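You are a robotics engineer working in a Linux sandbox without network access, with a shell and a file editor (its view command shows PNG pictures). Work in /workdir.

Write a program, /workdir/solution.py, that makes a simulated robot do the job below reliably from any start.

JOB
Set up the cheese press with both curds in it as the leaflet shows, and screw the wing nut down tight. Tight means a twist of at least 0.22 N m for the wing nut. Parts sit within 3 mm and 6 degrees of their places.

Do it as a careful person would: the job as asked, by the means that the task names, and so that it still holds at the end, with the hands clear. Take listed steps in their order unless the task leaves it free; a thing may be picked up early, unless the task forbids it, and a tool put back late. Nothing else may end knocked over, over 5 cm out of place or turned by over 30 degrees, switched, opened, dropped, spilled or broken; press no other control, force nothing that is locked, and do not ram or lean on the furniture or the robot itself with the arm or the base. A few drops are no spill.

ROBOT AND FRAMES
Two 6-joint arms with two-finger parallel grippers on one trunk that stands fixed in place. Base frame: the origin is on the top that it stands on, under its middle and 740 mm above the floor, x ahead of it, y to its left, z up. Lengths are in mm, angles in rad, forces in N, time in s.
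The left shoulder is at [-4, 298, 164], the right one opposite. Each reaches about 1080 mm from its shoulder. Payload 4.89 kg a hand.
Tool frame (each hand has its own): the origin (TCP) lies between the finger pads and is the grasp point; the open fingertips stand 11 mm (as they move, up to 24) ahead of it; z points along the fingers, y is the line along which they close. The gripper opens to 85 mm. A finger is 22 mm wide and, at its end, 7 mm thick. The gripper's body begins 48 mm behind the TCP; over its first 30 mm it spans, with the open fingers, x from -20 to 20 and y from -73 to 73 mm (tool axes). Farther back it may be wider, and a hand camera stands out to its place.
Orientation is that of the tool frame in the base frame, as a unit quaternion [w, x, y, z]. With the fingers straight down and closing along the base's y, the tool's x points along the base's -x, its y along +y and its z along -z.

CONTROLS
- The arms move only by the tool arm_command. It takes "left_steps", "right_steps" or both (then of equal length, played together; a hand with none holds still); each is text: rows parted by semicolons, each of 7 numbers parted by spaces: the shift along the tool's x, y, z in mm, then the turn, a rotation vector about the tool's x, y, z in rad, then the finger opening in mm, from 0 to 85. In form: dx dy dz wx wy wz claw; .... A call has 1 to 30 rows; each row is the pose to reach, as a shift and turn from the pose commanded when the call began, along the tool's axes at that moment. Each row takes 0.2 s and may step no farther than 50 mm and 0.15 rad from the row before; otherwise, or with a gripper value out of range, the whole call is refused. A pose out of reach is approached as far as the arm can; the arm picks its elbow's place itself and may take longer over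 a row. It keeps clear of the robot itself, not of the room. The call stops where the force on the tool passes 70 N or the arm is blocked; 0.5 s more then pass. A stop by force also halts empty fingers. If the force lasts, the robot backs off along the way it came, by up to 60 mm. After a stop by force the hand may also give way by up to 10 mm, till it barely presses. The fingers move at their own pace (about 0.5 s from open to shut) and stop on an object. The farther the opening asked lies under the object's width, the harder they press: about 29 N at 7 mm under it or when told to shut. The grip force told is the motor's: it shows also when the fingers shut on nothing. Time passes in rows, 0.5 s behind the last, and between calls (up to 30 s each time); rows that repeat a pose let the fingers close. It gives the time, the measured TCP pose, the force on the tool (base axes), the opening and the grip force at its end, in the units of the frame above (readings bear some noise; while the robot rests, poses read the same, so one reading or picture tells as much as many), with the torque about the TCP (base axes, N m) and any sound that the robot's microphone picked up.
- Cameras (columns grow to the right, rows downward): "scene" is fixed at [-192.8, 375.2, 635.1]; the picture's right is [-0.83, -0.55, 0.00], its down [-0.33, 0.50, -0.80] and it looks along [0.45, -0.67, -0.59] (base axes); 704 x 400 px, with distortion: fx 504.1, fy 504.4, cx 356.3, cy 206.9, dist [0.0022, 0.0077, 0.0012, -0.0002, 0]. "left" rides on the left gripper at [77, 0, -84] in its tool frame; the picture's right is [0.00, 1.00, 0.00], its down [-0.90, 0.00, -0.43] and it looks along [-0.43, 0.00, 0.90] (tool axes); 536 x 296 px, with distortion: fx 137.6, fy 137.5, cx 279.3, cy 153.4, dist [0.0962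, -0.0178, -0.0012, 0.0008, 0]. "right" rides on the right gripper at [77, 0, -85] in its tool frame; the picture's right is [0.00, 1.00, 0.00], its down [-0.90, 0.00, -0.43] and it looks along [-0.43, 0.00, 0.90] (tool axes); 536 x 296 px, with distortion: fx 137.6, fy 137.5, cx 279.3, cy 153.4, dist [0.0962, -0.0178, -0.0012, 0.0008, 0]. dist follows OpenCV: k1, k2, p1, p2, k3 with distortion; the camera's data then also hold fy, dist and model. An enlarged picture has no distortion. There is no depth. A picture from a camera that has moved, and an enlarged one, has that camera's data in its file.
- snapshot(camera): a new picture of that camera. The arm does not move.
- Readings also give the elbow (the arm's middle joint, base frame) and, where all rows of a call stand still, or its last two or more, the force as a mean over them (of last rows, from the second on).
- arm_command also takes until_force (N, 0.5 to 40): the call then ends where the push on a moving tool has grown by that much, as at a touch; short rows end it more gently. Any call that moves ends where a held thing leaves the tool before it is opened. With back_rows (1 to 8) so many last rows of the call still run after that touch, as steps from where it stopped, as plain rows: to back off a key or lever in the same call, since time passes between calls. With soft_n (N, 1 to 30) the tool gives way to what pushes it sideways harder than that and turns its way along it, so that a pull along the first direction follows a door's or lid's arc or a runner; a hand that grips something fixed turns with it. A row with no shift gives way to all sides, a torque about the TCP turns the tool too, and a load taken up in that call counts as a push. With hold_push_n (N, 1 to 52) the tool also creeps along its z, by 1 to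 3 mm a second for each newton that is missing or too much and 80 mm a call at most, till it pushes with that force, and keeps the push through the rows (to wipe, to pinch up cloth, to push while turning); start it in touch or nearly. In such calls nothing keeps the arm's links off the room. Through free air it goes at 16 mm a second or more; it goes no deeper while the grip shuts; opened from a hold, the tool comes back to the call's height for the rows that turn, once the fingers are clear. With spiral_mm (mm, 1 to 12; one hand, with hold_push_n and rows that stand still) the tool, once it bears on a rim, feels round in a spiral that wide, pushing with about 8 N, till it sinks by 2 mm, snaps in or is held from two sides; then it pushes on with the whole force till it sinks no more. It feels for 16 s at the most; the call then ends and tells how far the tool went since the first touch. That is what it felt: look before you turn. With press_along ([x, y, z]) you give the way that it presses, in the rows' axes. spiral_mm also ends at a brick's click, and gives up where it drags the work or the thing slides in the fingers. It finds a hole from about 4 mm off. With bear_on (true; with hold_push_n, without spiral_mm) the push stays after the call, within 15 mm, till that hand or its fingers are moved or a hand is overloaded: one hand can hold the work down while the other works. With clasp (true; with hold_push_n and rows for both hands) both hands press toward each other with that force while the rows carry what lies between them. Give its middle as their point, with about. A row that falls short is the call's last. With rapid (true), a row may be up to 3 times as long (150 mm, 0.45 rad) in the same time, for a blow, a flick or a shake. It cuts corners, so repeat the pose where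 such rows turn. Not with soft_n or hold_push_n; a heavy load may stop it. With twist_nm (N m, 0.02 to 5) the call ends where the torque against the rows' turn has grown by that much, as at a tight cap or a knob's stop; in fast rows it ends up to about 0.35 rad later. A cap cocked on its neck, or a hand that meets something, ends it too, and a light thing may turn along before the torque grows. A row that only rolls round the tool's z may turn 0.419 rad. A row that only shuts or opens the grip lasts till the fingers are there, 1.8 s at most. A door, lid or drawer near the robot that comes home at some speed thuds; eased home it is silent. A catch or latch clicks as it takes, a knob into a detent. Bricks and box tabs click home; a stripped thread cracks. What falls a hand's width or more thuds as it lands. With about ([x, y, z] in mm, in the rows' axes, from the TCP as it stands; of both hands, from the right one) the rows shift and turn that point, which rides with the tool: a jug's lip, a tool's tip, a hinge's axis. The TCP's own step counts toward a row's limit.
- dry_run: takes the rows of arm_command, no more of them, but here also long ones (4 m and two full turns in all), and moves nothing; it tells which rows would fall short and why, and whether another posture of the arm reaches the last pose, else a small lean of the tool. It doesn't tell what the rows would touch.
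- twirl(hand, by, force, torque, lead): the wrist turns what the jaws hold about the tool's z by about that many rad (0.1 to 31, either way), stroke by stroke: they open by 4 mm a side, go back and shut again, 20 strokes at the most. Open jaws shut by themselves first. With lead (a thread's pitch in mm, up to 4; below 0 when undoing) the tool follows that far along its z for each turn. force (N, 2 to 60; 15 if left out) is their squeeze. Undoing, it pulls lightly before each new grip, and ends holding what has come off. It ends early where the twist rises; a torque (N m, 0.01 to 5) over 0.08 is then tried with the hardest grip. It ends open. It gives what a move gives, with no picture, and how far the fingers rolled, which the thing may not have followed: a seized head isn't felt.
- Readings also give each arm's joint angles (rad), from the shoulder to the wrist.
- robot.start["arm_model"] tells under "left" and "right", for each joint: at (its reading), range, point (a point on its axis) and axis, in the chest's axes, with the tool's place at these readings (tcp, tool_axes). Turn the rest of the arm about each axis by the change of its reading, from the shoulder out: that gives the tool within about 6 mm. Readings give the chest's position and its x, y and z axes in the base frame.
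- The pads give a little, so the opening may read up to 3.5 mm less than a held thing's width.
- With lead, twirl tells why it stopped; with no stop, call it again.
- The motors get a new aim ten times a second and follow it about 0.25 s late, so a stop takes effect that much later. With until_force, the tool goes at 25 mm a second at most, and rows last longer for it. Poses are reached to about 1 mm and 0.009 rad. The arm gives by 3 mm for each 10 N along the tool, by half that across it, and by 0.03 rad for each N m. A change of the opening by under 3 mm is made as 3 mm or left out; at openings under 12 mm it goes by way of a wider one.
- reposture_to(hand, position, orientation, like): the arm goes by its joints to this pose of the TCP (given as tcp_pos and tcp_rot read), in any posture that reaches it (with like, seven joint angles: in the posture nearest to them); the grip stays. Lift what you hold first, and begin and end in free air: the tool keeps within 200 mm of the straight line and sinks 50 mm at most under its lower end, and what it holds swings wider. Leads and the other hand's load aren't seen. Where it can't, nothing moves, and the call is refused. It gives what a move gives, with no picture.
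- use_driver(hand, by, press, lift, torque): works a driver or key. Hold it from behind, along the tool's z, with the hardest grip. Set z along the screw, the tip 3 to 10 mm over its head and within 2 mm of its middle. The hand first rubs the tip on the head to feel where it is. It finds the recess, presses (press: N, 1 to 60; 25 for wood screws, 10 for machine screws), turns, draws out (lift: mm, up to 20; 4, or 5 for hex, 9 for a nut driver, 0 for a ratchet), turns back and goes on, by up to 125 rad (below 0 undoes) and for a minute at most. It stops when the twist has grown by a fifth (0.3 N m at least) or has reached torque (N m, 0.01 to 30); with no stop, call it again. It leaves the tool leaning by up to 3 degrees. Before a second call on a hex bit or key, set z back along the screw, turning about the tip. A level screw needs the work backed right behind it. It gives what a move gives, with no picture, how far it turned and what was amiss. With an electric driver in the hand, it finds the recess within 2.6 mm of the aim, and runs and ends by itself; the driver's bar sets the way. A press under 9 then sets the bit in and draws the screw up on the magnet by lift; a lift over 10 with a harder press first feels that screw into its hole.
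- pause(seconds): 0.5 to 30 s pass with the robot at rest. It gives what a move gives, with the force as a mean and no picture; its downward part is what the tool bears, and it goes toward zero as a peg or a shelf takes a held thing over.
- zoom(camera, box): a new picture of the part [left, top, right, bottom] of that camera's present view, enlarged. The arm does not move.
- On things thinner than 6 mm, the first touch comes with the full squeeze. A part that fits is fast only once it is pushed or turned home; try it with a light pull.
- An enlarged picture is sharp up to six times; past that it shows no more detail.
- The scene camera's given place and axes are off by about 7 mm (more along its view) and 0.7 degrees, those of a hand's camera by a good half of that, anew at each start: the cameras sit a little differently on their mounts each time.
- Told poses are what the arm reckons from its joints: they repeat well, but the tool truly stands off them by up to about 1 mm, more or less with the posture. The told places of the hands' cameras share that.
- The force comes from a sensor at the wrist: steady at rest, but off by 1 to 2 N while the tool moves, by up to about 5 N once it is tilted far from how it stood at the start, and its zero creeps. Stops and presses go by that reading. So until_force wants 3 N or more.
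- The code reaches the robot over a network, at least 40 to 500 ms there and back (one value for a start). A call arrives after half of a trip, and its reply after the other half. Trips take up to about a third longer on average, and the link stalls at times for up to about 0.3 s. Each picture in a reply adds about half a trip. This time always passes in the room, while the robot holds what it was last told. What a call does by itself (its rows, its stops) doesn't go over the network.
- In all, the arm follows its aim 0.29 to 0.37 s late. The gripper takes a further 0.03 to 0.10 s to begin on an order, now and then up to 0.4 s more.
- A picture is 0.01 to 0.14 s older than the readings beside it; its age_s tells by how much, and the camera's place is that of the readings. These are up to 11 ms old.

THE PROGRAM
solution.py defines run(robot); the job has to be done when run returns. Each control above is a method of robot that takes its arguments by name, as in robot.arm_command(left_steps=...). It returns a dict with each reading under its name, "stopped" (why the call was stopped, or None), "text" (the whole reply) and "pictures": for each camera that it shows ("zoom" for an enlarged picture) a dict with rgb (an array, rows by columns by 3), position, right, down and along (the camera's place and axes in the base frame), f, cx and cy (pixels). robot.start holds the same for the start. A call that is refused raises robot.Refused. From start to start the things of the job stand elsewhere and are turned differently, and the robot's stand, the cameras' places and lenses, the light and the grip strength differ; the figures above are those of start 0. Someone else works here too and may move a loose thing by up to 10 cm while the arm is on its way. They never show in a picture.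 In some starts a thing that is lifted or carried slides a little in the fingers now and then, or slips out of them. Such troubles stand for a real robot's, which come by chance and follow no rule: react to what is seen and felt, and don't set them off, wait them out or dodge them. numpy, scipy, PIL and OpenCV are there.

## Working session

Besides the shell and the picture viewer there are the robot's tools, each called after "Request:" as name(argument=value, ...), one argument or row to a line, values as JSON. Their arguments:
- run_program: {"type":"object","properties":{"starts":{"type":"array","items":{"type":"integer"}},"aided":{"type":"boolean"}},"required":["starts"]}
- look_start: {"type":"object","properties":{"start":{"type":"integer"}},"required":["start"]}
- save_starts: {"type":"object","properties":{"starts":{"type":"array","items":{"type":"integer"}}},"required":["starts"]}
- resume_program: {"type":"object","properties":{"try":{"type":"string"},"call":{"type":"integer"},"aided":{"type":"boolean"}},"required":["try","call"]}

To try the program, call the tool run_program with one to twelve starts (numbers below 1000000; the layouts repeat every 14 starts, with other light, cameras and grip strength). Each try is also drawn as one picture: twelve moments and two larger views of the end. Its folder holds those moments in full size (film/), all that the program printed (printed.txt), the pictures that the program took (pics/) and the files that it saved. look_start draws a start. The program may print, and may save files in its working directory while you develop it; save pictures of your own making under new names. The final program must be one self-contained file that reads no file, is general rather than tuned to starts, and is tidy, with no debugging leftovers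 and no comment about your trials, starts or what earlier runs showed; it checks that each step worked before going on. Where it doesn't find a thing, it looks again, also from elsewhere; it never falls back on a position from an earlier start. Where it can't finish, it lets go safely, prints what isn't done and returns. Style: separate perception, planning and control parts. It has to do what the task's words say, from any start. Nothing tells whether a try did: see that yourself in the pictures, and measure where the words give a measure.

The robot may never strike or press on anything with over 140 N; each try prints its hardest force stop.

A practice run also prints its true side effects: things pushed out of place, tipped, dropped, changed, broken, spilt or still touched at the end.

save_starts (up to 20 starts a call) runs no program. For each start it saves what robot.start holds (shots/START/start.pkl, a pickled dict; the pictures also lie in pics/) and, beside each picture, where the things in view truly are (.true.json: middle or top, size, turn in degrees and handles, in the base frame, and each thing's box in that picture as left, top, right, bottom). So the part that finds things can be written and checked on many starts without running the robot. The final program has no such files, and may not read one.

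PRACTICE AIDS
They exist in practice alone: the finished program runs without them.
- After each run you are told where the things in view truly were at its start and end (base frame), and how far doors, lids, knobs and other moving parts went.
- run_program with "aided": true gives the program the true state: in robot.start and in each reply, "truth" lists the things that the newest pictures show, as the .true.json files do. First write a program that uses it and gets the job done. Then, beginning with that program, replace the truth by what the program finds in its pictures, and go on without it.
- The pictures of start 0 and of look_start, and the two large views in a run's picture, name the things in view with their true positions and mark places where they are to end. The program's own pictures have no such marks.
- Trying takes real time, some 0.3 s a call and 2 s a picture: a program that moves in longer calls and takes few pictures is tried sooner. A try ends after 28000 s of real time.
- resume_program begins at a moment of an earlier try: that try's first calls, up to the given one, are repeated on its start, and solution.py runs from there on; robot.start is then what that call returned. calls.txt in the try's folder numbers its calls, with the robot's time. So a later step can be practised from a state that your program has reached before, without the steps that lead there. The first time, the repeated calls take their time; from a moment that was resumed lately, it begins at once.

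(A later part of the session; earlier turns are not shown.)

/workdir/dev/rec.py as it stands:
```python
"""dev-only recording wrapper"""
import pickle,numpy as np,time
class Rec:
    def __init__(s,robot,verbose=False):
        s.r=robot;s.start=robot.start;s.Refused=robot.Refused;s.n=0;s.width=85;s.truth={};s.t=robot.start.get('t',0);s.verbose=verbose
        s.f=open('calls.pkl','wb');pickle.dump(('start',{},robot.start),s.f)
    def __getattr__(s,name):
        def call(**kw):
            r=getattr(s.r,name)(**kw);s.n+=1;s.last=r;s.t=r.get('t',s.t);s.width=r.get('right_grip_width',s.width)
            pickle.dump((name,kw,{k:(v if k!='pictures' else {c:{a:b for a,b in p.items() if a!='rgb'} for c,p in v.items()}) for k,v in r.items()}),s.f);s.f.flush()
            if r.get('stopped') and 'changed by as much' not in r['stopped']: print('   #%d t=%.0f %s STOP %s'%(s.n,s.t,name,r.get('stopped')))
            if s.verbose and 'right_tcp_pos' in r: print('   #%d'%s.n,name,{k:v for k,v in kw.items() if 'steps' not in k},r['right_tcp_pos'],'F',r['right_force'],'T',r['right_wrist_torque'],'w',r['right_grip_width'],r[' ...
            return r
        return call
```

```bash
cd /workdir; cat src/s4_job.py
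```

```text
# ======================================================================================
# THE JOB
# ======================================================================================

PAN_TOP = BOARD_TOP + PAN_FLOOR
CURD_TOP = PAN_TOP + MOULD_FLOOR + CURD.height
BAR_TOP = CURD_TOP + FOLLOWER_SHOULDER + BAR.height
WASHER_TOP = BAR_TOP + SPRING.height + WASHER.height
THREAD_START = ROD_TOP - 6   # the nut slips on this far before the thread takes it
SIDES = (SEAT_OFFSET, -SEAT_OFFSET)
LEAFLET = [
    Seat(PAN, 0, BOARD_TOP, ROD_TOP),
    *(Seat(MOULD, side, PAN_TOP, BOARD_TOP + 10) for side in SIDES),
    *(Seat(CURD, side, PAN_TOP + MOULD_FLOOR, PAN_TOP + MOULD.height) for side in SIDES),
    *(Seat(FOLLOWER, side, CURD_TOP, PAN_TOP + MOULD.height) for side in SIDES),
    Seat(BAR, 0, BAR_TOP - BAR.height, ROD_TOP),
    Seat(SPRING, 0, BAR_TOP, ROD_TOP),
    Seat(WASHER, 0, BAR_TOP + SPRING.height, ROD_TOP),
    Seat(NUT, 0, THREAD_START, ROD_TOP),
]
LEEWAY = {MOULD: 0.7, CURD: 0.5, FOLLOWER: 0.0}   # how far a part may go in off the middle of its guide
TIGHT, AIMED_TWIST = 0.22, 0.30   # N m: what the job asks, and what is applied to be sure of it
RUNNING_TWIST = 0.1               # N m: more than a free nut takes
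BEARING = 12.0                    # N: the push that keeps the press from turning along
ATTEMPTS = 6                      # for each step

OVERHEAD = 380.0   # the hand clears all that stands on the table at this height
# Where the hand looks from: distance and bearing from the arm's foot, and its heading.
SURVEY = [(330, -60, -150), (330, -25, -120), (480, -15, -90), (580, -10, -30), (640, 0, -80), (660, 18, -20),
          (720, 42, 0), (620, 50, 0), (560, 68, 0), (480, 48, -30), (330, 70, -20), (330, 40, -50),
          (330, 10, -80), (480, 15, -30)]
SECOND_SURVEY = [(420, 0, 40), (420, 35, 100), (600, 30, 90), (640, 65, 40), (520, 80, 60), (360, 60, 30),
                 (330, 20, -20), (330, -15, -60), (420, -35, -50), (330, -80, -110)]
# How it looks at the rod's tip: heading from the outward direction, tilt, and a shift along the tool's x.
CLOSE_LOOKS = [(-140, 0, 0), (-90, 0.4, 0), (-90, -0.5, 0), (0, 0, -70), (60, 0, 0), (90, -0.4, -40)]


def last_seat(shape):
    return [seat for seat in LEAFLET if seat.shape is shape][-1]


def seats_before(shape):
    return LEAFLET[:LEAFLET.index(last_seat(shape))]


class Missing(Trouble):
    """A part is not where it was seen before."""

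    def __init__(self, part):
        super().__init__(f"the {part.shape.name} is not where it was")


class Workshop:
    """The robot at the table, with what it knows about the things on it."""

    def __init__(self, robot):
        self.robot = robot
        self.hand, self.arm, self.mount = Hand(robot, "right"), Arm(robot.start, "right"), Mount()
        self.fixtures, self.clutter = MAST, np.zeros((0, 3))
        self.press, self.props, self.loose, self.built = None, [], [], {}
        self.load, self.hold = None, None   # the held part, with its pose in the tool frame, and how it is held
        self.depth_error = 0.0
        self.overview, self.table = [], None   # the last survey's views, and the table's colour

    # ---- getting about and looking ----

    @property
    def parts(self):
        return [self.press, *self.built.values(), *self.props, *self.loose] if self.press else []

    @property
    def opening(self):
        return max(self.hand.opening, self.hand.width)

    @property
    def rod_end(self):
        return Part(ROD_END, self.press.pose @ shift(z=ROD_TOP))

    def space(self, *without, ahead=()):
        """The room among the things, without some parts. The seats ahead count as amply filled."""
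        low = self.clutter[:, 2] < LOW
        clouds = [part.cloud for part in self.parts if part not in without]
        clouds += [apply(self.press.pose, 1.1 * apply(seat.home(np.eye(4)), seat.shape.cloud)) for seat in ahead]
        return Space(self.arm, self.fixtures, np.vstack([self.clutter[~low], *clouds]), self.clutter[low])

    def screens(self, target):
        return [part.screen for part in self.parts if part is not target and flat_gap(part.pose, target.pose) < 200
                and not (target.shape is ROD_END and part is self.press)]

    def travel(self, *goals):
        """Go to the first of the goals to which there is a way."""
        for goal in goals:
            legs = self.space().route(self.hand.aim, goal, self.opening, self.load)
            if legs:
                return self.hand.move(*legs)
            log("no route", self.hand.aim[:3, 3], goal[:3, 3])
        raise Trouble("there is no free way for the arm")

    def look(self, part=None, margin=8.0):
        """A view of the part, or of all that lies ahead of the fingers."""
        points = None
        if part:
            low, high = part.shape.solid.bounds
            points = apply(part.pose, list(itertools.product(*zip(low - margin, high + margin))))
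        picture = self.hand.picture(points)
        screens = [(gripper(round(self.hand.width))[2], self.hand.pose)]
        centres, radii = beads(np.vstack([self.fixtures, self.arm.capsules(self.hand.joints)[:5]]))
        if self.load:
            screens.append((self.load.shape.solid, self.hand.pose @ self.load.pose))
        if part:
            eye = np.array(picture["position"])
            nearer = length(centres - eye) - radii < length(part.middle - eye)
            centres, radii = centres[nearer], radii[nearer]
        elif self.load:
            cloud = apply(self.hand.pose, self.load.cloud[::5])
            centres, radii = np.vstack([centres, cloud]), np.r_[radii, np.full(len(cloud), 8.0)]
        return View(picture, self.mount, screens, (centres, radii))

    def clear_the_view(self):
        """Raise both hands and turn the left arm out of the way."""
        hand, arm = Hand(self.robot, "left"), Arm(self.robot.start, "left")
        for each in (self.hand, hand):
            each.move([shift(z=max(OVERHEAD - each.aim[2, 3], 0)) @ each.aim])
        hand.move(arm.sweep(hand.aim, tool_down([500, 820, OVERHEAD + 120], 0.5)))
        self.fixtures = np.vstack([MAST, arm.capsules(hand.joints) + [0, 0, 0, 0, 0, 0, ARM_BERTH]])

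    def survey(self, stations):
        views = []
        for distance, bearing, heading in stations:
            position = apply(placed(self.arm.foot * [1, 1, 0], np.radians(bearing)), [distance, 0, OVERHEAD])
            station = tool_down(position, np.radians(heading))
            if self.hand.aim[2, 3] < OVERHEAD - 5:
                self.travel(station)
            else:
                self.hand.move(self.arm.sweep(self.hand.aim, station))
            views.append(self.look())
        return views

    def take_stock(self):
        """Find the press and all parts that are still to go on it, from more places if one is missing."""
        self.overview = []
        for stations in (SURVEY, SECOND_SURVEY):
            self.overview += self.survey(stations)
            if self.table is None:
                self.table = table_colour(self.overview)
                Scan(self.overview, self.table).calibrate()
            missing = self.sort_out(Scan(self.overview, self.table))
            if not missing:
                return
        raise Trouble(f"the {missing[0].name} was not found")

    def sort_out(self, scan):
        """Take over what the scan shows. Returns the shapes that it doesn't show."""
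        pose = scan.find_press(self.press and self.press.pose, self.built.values())
        if pose is None:
            return [PRESS]
        self.press = self.press or Part(PRESS, pose)
        self.move_press(pose @ inverse(self.press.pose))
        self.props, self.loose, missing = [], [], []
        for shape in (SLATE, PEG_BLOCK):
            self.props += scan.find(shape, 1, self.parts)
        seats = [seat for seat in LEAFLET if seat not in self.built]
        held = collections.Counter([self.load.shape] if self.load else [])
        for shape, count in (collections.Counter(seat.shape for seat in seats) - held).items():
            next_up = shape is seats[0].shape and not self.load
            found = scan.find(shape, count, self.parts, [seats[0].home(pose)] if next_up else [])
            self.loose += found
            missing += [shape] * (count - len(found))
        self.clutter = scan.clutter(self.parts, np.vstack([self.fixtures, self.arm.capsules(self.hand.joints)[:1]]))
        log("stock", [(p.shape.name, p.middle.round().tolist(), round(np.degrees(lean_of(p.pose)))) for p in self.parts], missing)
        return missing

    def calibrate_camera(self):
        """Look at the rod's tip from all round, and find from that and the survey how the camera sits."""
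        tip, close = self.rod_end, []
        outward = np.arctan2(*(tip.middle - self.arm.foot)[1::-1])
        for heading, tilt, aside in CLOSE_LOOKS:
            tool = tool_down(tip.pose[:3, 3], outward + np.radians(heading), tilt) @ shift(aside, 0, -60)
            if np.isfinite(self.space().discomfort([tool], self.opening)):
                self.travel(tool)
                close.append(self.look(tip, 15))
                self.refit(self.rod_end, close[-1:], 2.5)
        large = [part for part in self.parts if part.shape in (PRESS, PAN, MOULD) and abs(part.pose[2, 3]) < 3]
        sightings = [(part, self.overview, on_table(part.shape)) for part in large]
        quality = calibrate(self.mount, [*sightings, (tip, close, on_table(ROD_END))])
        log("mount", self.mount.error[:3, 3], rotation_of(self.mount.error) * 1000, quality, len(close), tip.pose[:3, 3], self.press.pose[:3, 3])

    def refit(self, part, views, reach, tilt=0.0):
        """Fit a part to the views, letting it be off by about reach mm."""
        lying = abs(part.pose[2, 2]) < 0.9
        spin = 0.2 if part.shape is NUT or lying else reach / part.shape.radius * bool(part.shape.period)
        pose, quality = fit(part.shape, part.pose, views, [reach, reach, min(reach, 1.5), tilt, tilt, spin],
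                            screens=self.screens(part))
        log("refit", part.shape.name, len(views), (pose - part.pose)[:3, 3], np.degrees(wrapped(yaw_of(pose) - yaw_of(part.pose))), np.degrees(lean_of(pose)), quality, show=(views, part.shape, pose, self.screens(part)))
        if quality < FOUND:
            raise Missing(part)
        part.pose = pose

    def inspect(self, part, tool, through=False, tilt=0.0):
        """Measure a part from two places near the tool pose. Returns the views."""
        views = []
        for pose in vantages(self.space(), tool, self.opening, self.load, part, self.screens(part), through):
            self.travel(pose, tool)
            views.append(self.look(part))
        self.refit(part, views, 2.5, tilt)
        return views

    def check_load(self, unmoved=False):
        """Measure how the held part lies between the fingers.

        A single picture misjudges the depth a little. It shows by how much while the part is still unmoved.
        """
        load, self.load = self.load, None
        view, tool = self.look(Part(load.shape, self.hand.pose @ load.pose), 10), self.hand.pose
        sight = unit(load.middle - CAMERA[:3, 3])
        expected = tool @ shift(*sight * self.depth_error * (not unmoved)) @ load.pose
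        frame = tool @ shift(z=finger_reach(self.hand.width) - 6)
        sag = 0.03 if load.shape is PAN else 0.006
        shape = CURD.squeezed(self.hand.width) if load.shape is CURD else load.shape
        pose, quality = fit(shape, expected, [view], [1.0, 0.5, 1.0, sag, 0.03, 0.006], frame)
        loose = [3.5, 0.5, 3.5, sag, 0.12, 0.006]
        slid, better = fit(shape, expected, [view], loose, frame)
        if better > quality + 0.05:
            pose, quality = slid, better
        if quality < 0.5:
            view = self.look(Part(load.shape, expected), 10 + load.shape.radius / 2)
            swings = [nudged(expected, frame, np.r_[0, 0, 3, Y * angle]) for angle in np.arange(-0.8, 0.9, 0.2)]
            swung, better = max((fit(shape, swing, [view], loose, frame) for swing in swings), key=lambda f: f[1])
            if better > quality + 0.12:
                pose, quality = swung, better
        log("slid" if separation(pose, expected) > 6 else "held", (inverse(tool) @ (pose - expected))[:3, 3], np.degrees(rotation_of(inverse(expected) @ pose)), quality)
        found = Part(load.shape, inverse(tool) @ pose if quality > 0.25 else inverse(tool) @ expected)
        if unmoved:
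            self.depth_error = (found.middle - load.middle) @ sight
        self.load = Part(load.shape, shift(*-sight * self.depth_error) @ found.pose)
        log("load", load.shape.name, self.load.middle - load.middle, np.degrees(rotation_of(inverse(load.pose) @ self.load.pose)), self.depth_error, quality, better, show=([view], shape, tool @ self.load.pose, []))

    # ---- taking and setting down ----

    def take(self, part, seat):
        """Pick a loose part up. Returns whether it can be seated as it is held."""
        grasp, direct = choose_grasp(self.space(part), part, seat, self.press.pose)
        if grasp is None:
            raise Trouble(f"the hand can't get at the {part.shape.name}")
        log("grasp", part.shape.name, grasp.hold, np.degrees(PI - lean_of(grasp.tool)), grasp.cost, direct)
        part.pose = grasp.part
        self.hand.opening = grasp.hold.opening
        leaning = abs(part.pose[2, 2]) < 0.9995
        self.inspect(part, backed(part.pose @ grasp.tool, STANDOFF), True, 0.05 * leaning)
        tool = part.pose @ grasp.tool
        self.hand.move([backed(tool, STANDOFF - 10)], step=15.0)
        blocked = self.hand.feel(tool, 20) and separation(self.hand.pose, tool) > 2.5
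        if blocked or not (self.hand.cradle if part.shape is CURD else self.hand.grip)(grasp.hold.width):
            log("no grip", blocked, (self.hand.pose - tool)[:3, 3], self.hand.width, self.hand.squeeze)
            self.hand.release(grasp.hold.opening)
            self.hand.move([backed(tool, STANDOFF)])
            raise Missing(part)
        self.load, self.hold = Part(part.shape, inverse(self.hand.pose) @ part.pose), grasp.hold
        self.loose.remove(part)
        self.check_load(unmoved=True)
        self.hand.move([shift(z=16) @ tool], step=8.0)
        self.check_load()
        return direct

    def let_go(self):
        """Open the fingers and draw back."""
        shape, self.load = self.load.shape, None
        if shape is CURD:   # it slides straight down between fingers that only just open
            for opening in self.hand.opening + np.array([3.2, 6.4]):
                self.hand.release(opening)
        self.hand.release(min(self.hold.opening, self.hold.width + 12))
        self.hand.move([shift(z=30) @ self.hand.aim], step=10.0)

    def set_aside(self):
        """Stand the held part on the table. Returns it."""
        shape, grip = self.load.shape, inverse(self.load.pose)
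        space = self.space(ahead=seats_before(shape))
        spot = free_spot(space, Part(shape, self.hand.pose @ self.load.pose), self.hold, grip, self.press.pose)
        if spot is None:
            raise Trouble(f"there is no room to set the {shape.name} down")
        log("aside", spot[:3, 3])
        self.travel(shift(z=12) @ spot @ grip)
        self.check_load()
        grip = inverse(self.load.pose)
        self.hand.move([shift(z=8) @ spot @ grip], step=15.0)
        self.hand.feel(shift(z=-3) @ spot @ grip, 6, 3)
        self.let_go()
        self.loose.append(Part(shape, spot))
        return self.loose[-1]

    def make_way(self, wanted):
        """Stand aside each part that keeps the hand from the wanted one, or that the growing press would shut in."""
        for part in [part for part in self.loose if part is not wanted]:
            hinders = (flat_gap(part.pose, wanted.pose) < 200 and not can_take(self.space(wanted), wanted)
                       and can_take(self.space(wanted, part), wanted))
            shut_in = (flat_gap(part.pose, self.press.pose) < 220
                       and not can_take(self.space(part, ahead=seats_before(part.shape)), part))
            if (hinders or shut_in) and can_take(self.space(part), part):
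                log("aside", part.shape.name, hinders, shut_in)
                self.take(part, last_seat(part.shape))
                self.set_aside()

    # ---- seating ----

    def move_press(self, change):
        for part in (self.press, *self.built.values()):
            part.pose = change @ part.pose

    def guide(self, seat):
        """The part that gives a seat beside the rod its place."""
        shape = PAN if seat.shape is MOULD else MOULD
        return next(part for s, part in self.built.items() if s.shape is shape and s.offset in (0, seat.offset))

    def home(self, seat):
        """A part's place on the press, or as near to that as its guide leaves room for."""
        home = seat.home(self.press.pose)
        if not seat.offset:
            return home
        centre = apply(self.guide(seat).pose, X * seat.offset * (seat.shape is MOULD))[:2]
        stray = home[:2, 3] - centre
        x, y = centre + unit(stray) * min(length(stray), LEEWAY[seat.shape])
        return placed([x, y, seat.level], yaw_of(self.press.pose))

    def sight(self, seat, tool):
        """Measure the seat from near the tool pose."""
        if seat.offset:
            views = self.inspect(self.guide(seat), tool)
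            if seat.shape is MOULD:
                pose, _ = fit(PRESS, self.press.pose, views, [1, 1, 1, 0, 0, 0.005], screens=self.screens(self.press))
                self.press.pose = placed([*pose[:2, 3], self.press.pose[2, 3]], yaw_of(pose))
            return
        tip = self.rod_end
        self.inspect(tip, tool)
        self.move_press(shift(*(tip.pose - self.rod_end.pose)[:2, 3]))
        if seat.shape in (PAN, BAR):
            before = self.press.pose
            self.refit(self.press, [self.look(self.press)], 1.0)
            turned, self.press.pose = yaw_of(inverse(before) @ self.press.pose), before
            self.move_press(before @ turn(Z * turned) @ inverse(before))

    def line_up(self, seat, aside):
        """Bring the held part to just above its seat. Returns the pose in which it is to go home.

        aside shifts that pose across the line along which the fingers close.
        """
        shape, rise, grip = seat.shape, seat.entry - seat.level, inverse(self.load.pose)
        planned = self.home(seat)
        if shape is NUT:
            target, _ = way_to_screw(self.space(), [planned @ turn(Z * k * PI / 8) for k in range(16)], grip)
        else:
            _, target = way_to_set(self.space(), shape, planned, seat.entry, self.hold, grip)
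        if target is None:
            self.set_aside()
            raise Trouble(f"the hand has no room to seat the {shape.name}")
        self.sight(seat, shift(z=rise + 14) @ target @ grip)
        target = shift(*aside * unit(np.cross((target @ grip)[:3, 1], Z))) @ self.home(seat) @ inverse(planned) @ target
        self.travel(shift(z=rise + 12) @ target @ grip)
        self.check_load()
        if length(rotation_of(self.load.pose @ grip)) > 0.14:
            self.set_aside()
            raise Trouble(f"the {shape.name} turned in the fingers")
        self.hand.move([shift(z=rise + 4) @ target @ inverse(self.load.pose)], step=15.0)
        return target

    def lower(self, seat, target):
        """Feel the held part into its seat. True if it got there."""
        shape, rise, grip = seat.shape, seat.entry - seat.level, inverse(self.load.pose)
        home = release_pose(shape, target, grip, seat.entry + target[2, 3] - seat.level, self.hold.width)
        deepest = shift(z=0 if shape in (CURD, FOLLOWER) else -3) @ home
        touched = rise > 10 and self.hand.feel(shift(z=rise - 7) @ target @ grip, 5)
        if not touched and rise > 25:
            touched = self.hand.feel(shift(z=12) @ home, 25)
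        if not touched:
            touched = self.hand.feel(deepest, 5, 3)
        log("lowered", touched, (self.hand.pose - home)[:3, 3], self.hand.force)
        if shape in (NUT, MOULD) and (self.hand.pose - home)[2, 3] > (1 if shape is NUT else 2):
            self.hand.feel(deepest, 4, 6)   # a chamfer centres these under a firmer push
            log("pushed", (self.hand.pose - home)[:3, 3], self.hand.force)
        return (self.hand.pose - home)[2, 3] < (1 if shape is NUT else 3)

    def put(self, seat):
        """Bring the held part home, measuring anew each time that it catches on something. Returns it."""
        for aside in (0.0, 0.0, 0.9, -0.9):
            target = self.line_up(seat, aside)
            above = self.hand.aim
            if self.lower(seat, target):
                self.let_go()
                self.loose.append(Part(seat.shape, target))
                return self.loose[-1]
            self.hand.move([shift(z=10) @ above], step=8.0)
            self.check_load()
        self.set_aside()
        raise Trouble(f"the {seat.shape.name} did not go home")

    def lookout(self, part):
        """A tool pose over a part of the press."""
        if flat_gap(self.hand.aim, part.pose) < 100 and self.hand.aim[2, 3] < ROD_TOP + 100:
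            return shift(z=max(part.middle[2] + 45 - self.hand.aim[2, 3], 0)) @ self.hand.aim
        return tool_down([*part.middle[:2], ROD_TOP + 70], np.arctan2(*(part.middle - self.arm.foot)[1::-1]))

    def confirm(self, seat, part):
        """Look at a part from two sides, and count it as built in if it is home. True if it is."""
        self.inspect(part, self.lookout(part), tilt=min(1.5 / part.shape.radius, 0.04))
        home = self.home(seat)
        log("confirm", (part.middle - Part(part.shape, home).middle), is_home(part.shape, part.pose, home))
        if is_home(part.shape, part.pose, home):
            self.loose.remove(part)
            yaw = yaw_of(home) + wrapped(yaw_of(part.pose) - yaw_of(home), PI)
            self.built[seat] = Part(part.shape, placed([*part.middle[:2], seat.level], yaw))
        return seat in self.built

    def fit_part(self, seat):
        """One step of the leaflet."""
        if self.load and self.load.shape is not seat.shape:
            self.set_aside()
        if not self.load:
            home = self.home(seat)
            part = min((p for p in self.loose if p.shape is seat.shape), key=lambda p: flat_gap(p.pose, home))
            if flat_gap(part.pose, home) < 15 and self.confirm(seat, part):
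                return
            self.make_way(part)
            if not self.take(part, seat):
                self.take(self.set_aside(), seat)
        if not self.confirm(seat, self.put(seat)):
            raise Trouble(f"the {seat.shape.name} is not home")

    # ---- screwing ----

    def stroke(self, nut, sweep, before):
        """Grip the nut and turn it by sweep, or until it is tight.

        before is the twist that the nut has taken so far. Returns the twist that it has taken now.
        """
        hand, start, angle, sink = self.hand, self.hand.aim, 0.0, 0.0
        idle_twist, idle_push = hand.torque[2], hand.force[2]
        if not hand.grip(HOLDS[NUT][0].width):
            log("regrip failed", hand.width, hand.squeeze)
            hand.release(WING_ROOM)
            raise Missing(nut)
        if before < RUNNING_TWIST:
            rows = [screwed(start, nut.pose, a) for a in np.arange(PI / 24, sweep + 0.01, PI / 24)]
            hand.play([*rows, rows[-1]], twist_nm=RUNNING_TWIST)
            angle = length(rotation_of(inverse(start) @ hand.aim))
        twists = [0.0, hand.torque[2] - idle_twist]
        log("stroke", np.degrees(sweep), np.degrees(angle), twists[-1], hand.pose[2, 3], hand.force, hand.width, truth=("press base", "wing nut"))
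        while angle < sweep - 0.02 and np.mean(twists[-2:]) < AIMED_TWIST and twists[-1] < 1.2 * AIMED_TWIST:
            angle = min(angle + np.interp(max(before, *twists[-2:]), (0.12, 0.2, 0.26), (0.12, 0.06, 0.03)), sweep)
            sink = np.clip(sink + np.clip(0.15 * (BEARING + idle_push - hand.force[2]), -1.2, 1.2), 0, 6)
            hand.play([shift(z=-sink) @ screwed(start, nut.pose, angle)] * 2)
            twists.append(hand.torque[2] - idle_twist)
            log("step", np.degrees(angle), twists[-1], sink, hand.pose[2, 3], hand.force, hand.width, truth=("press base", "wing nut"))
        if sink:
            hand.play([screwed(start, nut.pose, angle - 0.05)] * 2)
        hand.release(WING_ROOM)
        nut.pose = screwed(nut.pose, nut.pose, angle)
        return max(twists[-2:])

    def tighten(self):
        """Screw the nut down, stroke by stroke, until it bears on the washer and takes the twist."""
        nut, grip, twist = self.built[LEAFLET[-1]], HOLDS[NUT][0].tool(0), 0.0
        self.hand.opening = WING_ROOM
        for count in range(30):
            pose, sweep = way_to_screw(self.space(nut), NUT.guises(nut.pose), grip)
            if pose is None:
                raise Trouble("the hand has no room to turn the wing nut")
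            nut.pose = pose
            if count:
                self.hand.move(self.arm.sweep(self.hand.aim, pose @ grip))
            else:
                self.inspect(nut, backed(pose @ grip, STANDOFF), True)
                self.hand.feel(nut.pose @ grip, 20)
            twist = self.stroke(nut, sweep, TIGHT if not count and pose[2, 3] < WASHER_TOP + 2 else twist)
            self.refit(nut, [self.look(nut)], 0.4)
            if twist >= AIMED_TWIST:
                break
        self.hand.move([shift(z=40) @ self.hand.aim], step=10.0)
        self.inspect(nut, self.lookout(nut))
        log("tight", twist, nut.pose[:3, 3])
        if twist < TIGHT or nut.pose[2, 3] > WASHER_TOP + 1.5:
            raise Trouble("the wing nut is not down tight")

    # ---- getting over troubles ----

    def recover(self):
        """Get clear, see what the hand holds, and look over the table again."""
        if not self.hand.holding:
            self.load = None
        if self.hand.aim[2, 3] < OVERHEAD - 30:
            self.hand.move([shift(z=25) @ self.hand.aim], step=8.0)
        self.take_stock()

    def persist(self, step, *arguments):
        """Do a step; when it goes wrong, look at how things stand now and try again."""
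        for attempt in range(ATTEMPTS):
            try:
                if attempt or not self.press:
                    self.recover()
                return step(*arguments)
            except Trouble as trouble:
                print(f"Trouble: {trouble}.")
                log("trouble")
        raise Trouble("too many attempts went wrong")

    def stand_down(self):
        """Put down what is held and raise the hand."""
        with contextlib.suppress(Trouble):
            if self.load and self.hand.holding:
                self.set_aside()
        with contextlib.suppress(Trouble):
            self.hand.move([shift(z=max(ROD_TOP + 130 - self.hand.aim[2, 3], 0)) @ self.hand.aim], step=20.0)


def run(robot):
    workshop = Workshop(robot)
    try:
        workshop.clear_the_view()
        workshop.persist(workshop.calibrate_camera)
        for seat in LEAFLET:
            workshop.persist(workshop.fit_part, seat)
            log("built", seat.shape.name)
        workshop.persist(workshop.tighten)
        print("The press is set up and the wing nut is tight.")
    except (Trouble, robot.Refused) as trouble:
        left = [f"putting the {seat.shape.name} on" for seat in LEAFLET if seat not in workshop.built]
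        print(f"Stopped: {trouble}. Not done: {', '.join([*left, 'tightening the wing nut'])}.")
    workshop.stand_down()
```

```bash
cd /workdir; cat src/s3_control.py; cat dev/drv.py; cat dev/whole.py
```

```text
# ======================================================================================
# CONTROL
# ======================================================================================

class Trouble(Exception):
    """A step did not go as it should; it may be tried again."""


class Slipped(Trouble):
    """The held part left the fingers."""


def separation(pose, other):
    """How far two poses are apart, a turn counted at 150 mm from its axis."""
    return np.hypot(length((pose - other)[:3, 3]), 150 * length(rotation_of(inverse(pose) @ other)))


def nearest_on(path, pose):
    """The stretch of the path that passes nearest to the pose, and the nearest pose on it."""
    candidates = []
    for a, b in zip(path, path[1:]):
        row, reached = (np.r_[step[:3, 3], 150 * rotation_of(step)] for step in (inverse(a) @ b, inverse(a) @ pose))
        candidates.append(between(a, b, np.clip(row @ reached / (row @ row + 1e-9), 0, 1)))
    return min(enumerate(candidates), key=lambda candidate: separation(candidate[1], pose))


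def paced(start, leg, step):
    """Poses along the leg, at most step mm apart, that begin and end gently."""
    path = [start, *leg]
    sizes = [max(length(b[:3, 3] - a[:3, 3]) / step, length(rotation_of(inverse(a) @ b)) / 0.13, 1e-6)
             for a, b in zip(path, path[1:])]
    marks = np.r_[0, np.cumsum(sizes)]
    if marks[-1] < 0.005:
        return []
    strides = np.r_[0.5, np.ones(int(np.ceil(marks[-1])) - 1), 0.5] if step > 5 else np.ones(int(np.ceil(marks[-1])))
    poses = []
    for mark in np.cumsum(strides) / strides.sum() * marks[-1]:
        k = min(np.searchsorted(marks, mark), len(sizes))
        poses.append(between(path[k - 1], path[k], (mark - marks[k - 1]) / sizes[k - 1]))
    return poses


class Hand:
    """One of the robot's hands. Rows count from its commanded pose, so it keeps track of that as aim."""

    def __init__(self, robot, side):
        self.robot, self.side = robot, side
        self.lens = robot.start["pictures"][side]
        self.note(robot.start)
        self.aim, self.agreed = self.pose, 20
        self.opening = min(self.width, OPEN)
        self.holding = False
        self.camera = inverse(self.pose) @ camera_pose(self.lens)

    def note(self, reply):
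        def reading(name):
            return np.array(reply[f"{self.side}_{name}"], float)

        w, x, y, z = reading("tcp_rot")
        self.pose = shift(*reading("tcp_pos")) @ turn(Rotation.from_quat([x, y, z, w]).as_rotvec())
        self.joints = reading("joint angles")[[0, 1, 3, 4, 5, 6]]
        self.width, self.squeeze = float(reading("grip_width")), float(reading("grip_force"))
        self.force, self.torque = reading("force"), reading("wrist_torque")

    def rows(self, poses):
        steps = [inverse(self.aim) @ pose for pose in poses]
        text = ";".join(" ".join(f"{v:.5f}" for v in (*s[:3, 3], *rotation_of(s), self.opening)) for s in steps)
        return {f"{self.side}_steps": text}

    def play(self, poses, **options):
        """Run through the poses, a row each. Returns why the robot stopped early, or None."""
        while poses:
            swept = np.cumsum([length(rotation_of(inverse(a) @ b)) for a, b in zip([self.aim, *poses], poses)])
            count = int(np.clip((swept < PI + 0.003).sum(), 1, 30))
            start, rows, poses = self.aim, poses[:count], poses[count:]
            reply = self.robot.arm_command(**self.rows(rows), **options)
            self.note(reply)
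            stop = reply["stopped"]
            row, self.aim = nearest_on([start, *rows], self.pose) if stop else (count, rows[-1])
            if "now the measured" in (stop or "") or separation(self.aim, self.pose) > 6:
                self.aim, self.agreed, stop = self.pose, 1, stop or "the arm fell short"
            if self.holding and (self.squeeze < 0.7 or self.width < 1.2):
                self.holding = False
                raise Slipped("the part slipped out of the fingers")
            if stop and "left the tool" in stop:   # a light grip sets this off too; a picture will tell
                rest = [*rows[row:], *poses]
                poses = [*paced(self.aim, rest[:1], 20.0), *rest[1:]]
            elif stop:
                return stop
        return None

    def move(self, *legs, step=40.0):
        """Move through free air along the legs and come to rest. If the arm is held up, it goes back a little."""
        path = [self.aim]
        for leg in legs:
            path += paced(path[-1], leg, step)
        if len(path) == 1:
            return
        stop = self.play([*path[1:], path[-1], path[-1]])
        if stop:
            row, _ = nearest_on(path, self.pose)
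            self.play(paced(self.aim, path[row::-1][:3], 15.0))
            raise Trouble(f"the arm did not get through ({stop})")
        self.agreed += 1
        position = self.aim[:3, 3] + (self.pose - self.aim)[:3, 3] * max(1 / self.agreed, 0.2)
        self.aim = between(self.aim, self.pose, 1 / self.agreed)
        self.aim[:3, 3] = position

    def feel(self, goal, speed, force=4.0):
        """Go toward the goal at that speed (mm/s) until something is touched. True if it was."""
        return bool(self.play([*paced(self.aim, [goal], speed * 0.2), goal], until_force=force))

    def set_fingers(self, opening):
        self.opening = float(np.clip(opening, 0, OPEN))
        self.play([self.aim, self.aim])

    def grip(self, width):
        """Close on a thing of that width. True if it is held."""
        self.set_fingers(width - 8)
        self.holding = max(width - 3.6, 1.4) < self.width < width + 2.5 and self.squeeze > 8
        return self.holding

    def cradle(self, width):
        """Close on a soft thing just enough to carry it, well short of a dent. True if that was done."""
        for _ in range(4):
            self.set_fingers(width - 5.3)
            if self.width < width - 3.7:
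                self.holding = self.squeeze > 0.7
                break
            self.set_fingers(width + 2)
        return self.holding

    def release(self, opening):
        self.holding = False
        self.set_fingers(opening)

    def picture(self, points=None):
        """An enlarged picture that shows these points; without them, all that lies clear of the fingers."""
        height, width = self.lens["rgb"].shape[:2]
        centre = np.array([self.lens["cx"], self.lens["cy"]])
        if points is None:
            box = [centre[0] - 0.27 * width, 0, centre[0] + 0.27 * width, 0.54 * height]
        else:
            local = apply(inverse(self.pose @ self.camera), points)
            flat = (local[:, :2] / np.maximum(local[:, 2:], 10)).clip(-1.8, 1.8)
            square = (flat ** 2).sum(axis=1, keepdims=True).clip(0, 3.5)
            k1, k2 = self.lens["dist"][:2]
            pixels = centre + self.lens["f"] * flat * (1 + k1 * square + k2 * square ** 2)
            low, high = pixels.min(axis=0), pixels.max(axis=0)
            size = np.array([width, height])
            half = size / 2 * np.clip(((high - low + 12) / size).max(), 1 / 6, 1)
            middle = np.clip((low + high) / 2, half, size - half)
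            box = [*(middle - half), *(middle + half)]
        picture = self.robot.zoom(camera=self.side, box=[int(round(v)) for v in box])["pictures"]["zoom"]
        self.pose = camera_pose(picture) @ inverse(self.camera)
        return picture
"""dev driver: logging, overlays, checkpoints"""
import sys; sys.path.insert(0,'/workdir/dev')
import sol, pickle, os, time, traceback
from viz import *
from rec import Rec
LOG=[sys.stdout];R=[None];T0=time.time()
SH={s.name:s for s in(PRESS,PAN,MOULD,CURD,FOLLOWER,BAR,SPRING,WASHER,NUT,SLATE,PEG_BLOCK)}
def fmt(a):
    if isinstance(a,(float,np.floating)): return '%.2f'%a
    if isinstance(a,list) and a and isinstance(a[0],tuple) and isinstance(a[0][-1],Part): return ' '.join('%.2f@%s'%(m,p.middle.round().astype(int).tolist()) for m,p in sorted(a,key=lambda e:-e[0])[:4])
    return str(a)
def pic(v): return dict(rgb=v.rgb,position=v.told[:3,3],right=v.told[:3,0],down=v.told[:3,1],along=v.told[:3,2],f=v.focal,cx=v.centre[0]+.5,cy=v.centre[1]+.5)
def log(*a,show=None,truth=(),checkpoint=None,show_all=False):
    extra=[(t['centre'][2],t['yaw']) for t in R[0].last.get('truth') or [] if t['name'] in truth] if truth else []
    print('[#%d]'%R[0].n,*map(fmt,a),*extra,flush=True,file=LOG[0])
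    if a[0] in('trouble','tight','aside','slid','no grip','no route'): print('[#%d]'%R[0].n,*map(fmt,a))
    if show:
        views,shape,pose,screens=show
        name='v%03d_%s_%s'%(R[0].n,a[0],shape.name.split()[-1])
        pickle.dump((a[0],shape.name,pose,views[0].mount.error,[(pic(v),[p for _,p in v.screens],R[0].width) for v in views]),open(name+'.pkl','wb'))
        cv2.imwrite(name+'.jpg',np.hstack([cv2.resize(overlay(v,[(shape,pose)],screens),(1072,588)) for v in views[-3:]]))
    if a[0] in('stock','built','trouble','mount'): save(R[1],a[0])
sol.log=log
def save(w,tag):
    P=lambda L:[(p.shape.name,p.pose) for p in L]
    st=dict(mount=w.mount.error,fixtures=w.fixtures,clutter=w.clutter,press=w.press and w.press.pose,loose=P(w.loose),props=P(w.props),table=w.table,hold=w.hold,depth=w.depth_error,
        built=[(LEAFLET.index(s),p.pose) for s,p in w.built.items()],load=w.load and (w.load.shape.name,w.load.pose),aim=w.hand.aim,opening=w.hand.opening,holding=w.hand.holding,start=R[0].start0)
    if tag=='stock': st['overview']=[(pic(v),v.screens[0][1],v.open) for v in w.overview]
    pickle.dump(st,open('state_%03d_%s.pkl'%(R[0].n,tag),'wb')); print('   t=%.0f real=%.0f'%(R[0].t,time.time()-T0),file=LOG[0])
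def restore(robot,f):
    st=pickle.load(open(f,'rb'));now=robot.start;robot.start=robot.start0=st['start']
    w=Workshop(robot);R[1:]=[w]
    if 'right_tcp_pos' not in now: now=robot.pause(seconds=.5)
    w.hand.note(now);w.hand.aim=st['aim'];w.mount.error=st['mount'];w.fixtures=st['fixtures'];w.clutter=st['clutter'];w.press=st['press'] is not None and Part(PRESS,st['press']) or None
    w.loose=[Part(SH[n],p) for n,p in st['loose']];w.props=[Part(SH[n],p) for n,p in st['props']];w.built={LEAFLET[k]:Part(LEAFLET[k].shape,p) for k,p in st['built']}
    w.load=st['load'] and Part(SH[st['load'][0]],st['load'][1]);w.hand.opening=st['opening'];w.hand.holding=st['holding'];w.table=st['table'];w.hold=st['hold'];w.depth_error=st.get('depth',0)
    for p,tool,op in st.get('overview',[]): w.overview.append(View(p,w.mount));w.overview[-1].open=op
    return w
def whole(robot):
    LOG[0]=open('log.txt','w')
    R[0]=Rec(robot);R[0].start0=robot.start;init=Workshop.__init__
    def hook(self,r): init(self,r);R[1:]=[self]
    Workshop.__init__=hook
    sol.run(R[0])
def resume(robot,f,recover=False,steps=99):
    LOG[0]=open('log.txt','w')
    R[0]=Rec(robot);R[0].n=int(f.split('state_')[1][:3]);w=restore(R[0],f)
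    if recover: w.recover()
    for seat in [s for s in LEAFLET if s not in w.built][:steps]: w.persist(w.fit_part,seat);log('built',seat.shape.name)
    if len(w.built)==len(LEAFLET): w.persist(w.tighten)
    w.stand_down()
class Fake:
    def __init__(s,st): s.start=st;s.n=0;s.t=0;s.width=85
def offline(f):
    R[0]=Fake(pickle.load(open(f,'rb'))['start']);return restore(R[0],f)
import sys; sys.path.insert(0,'/workdir/dev')
from drv import whole
def run(robot): whole(robot)
```

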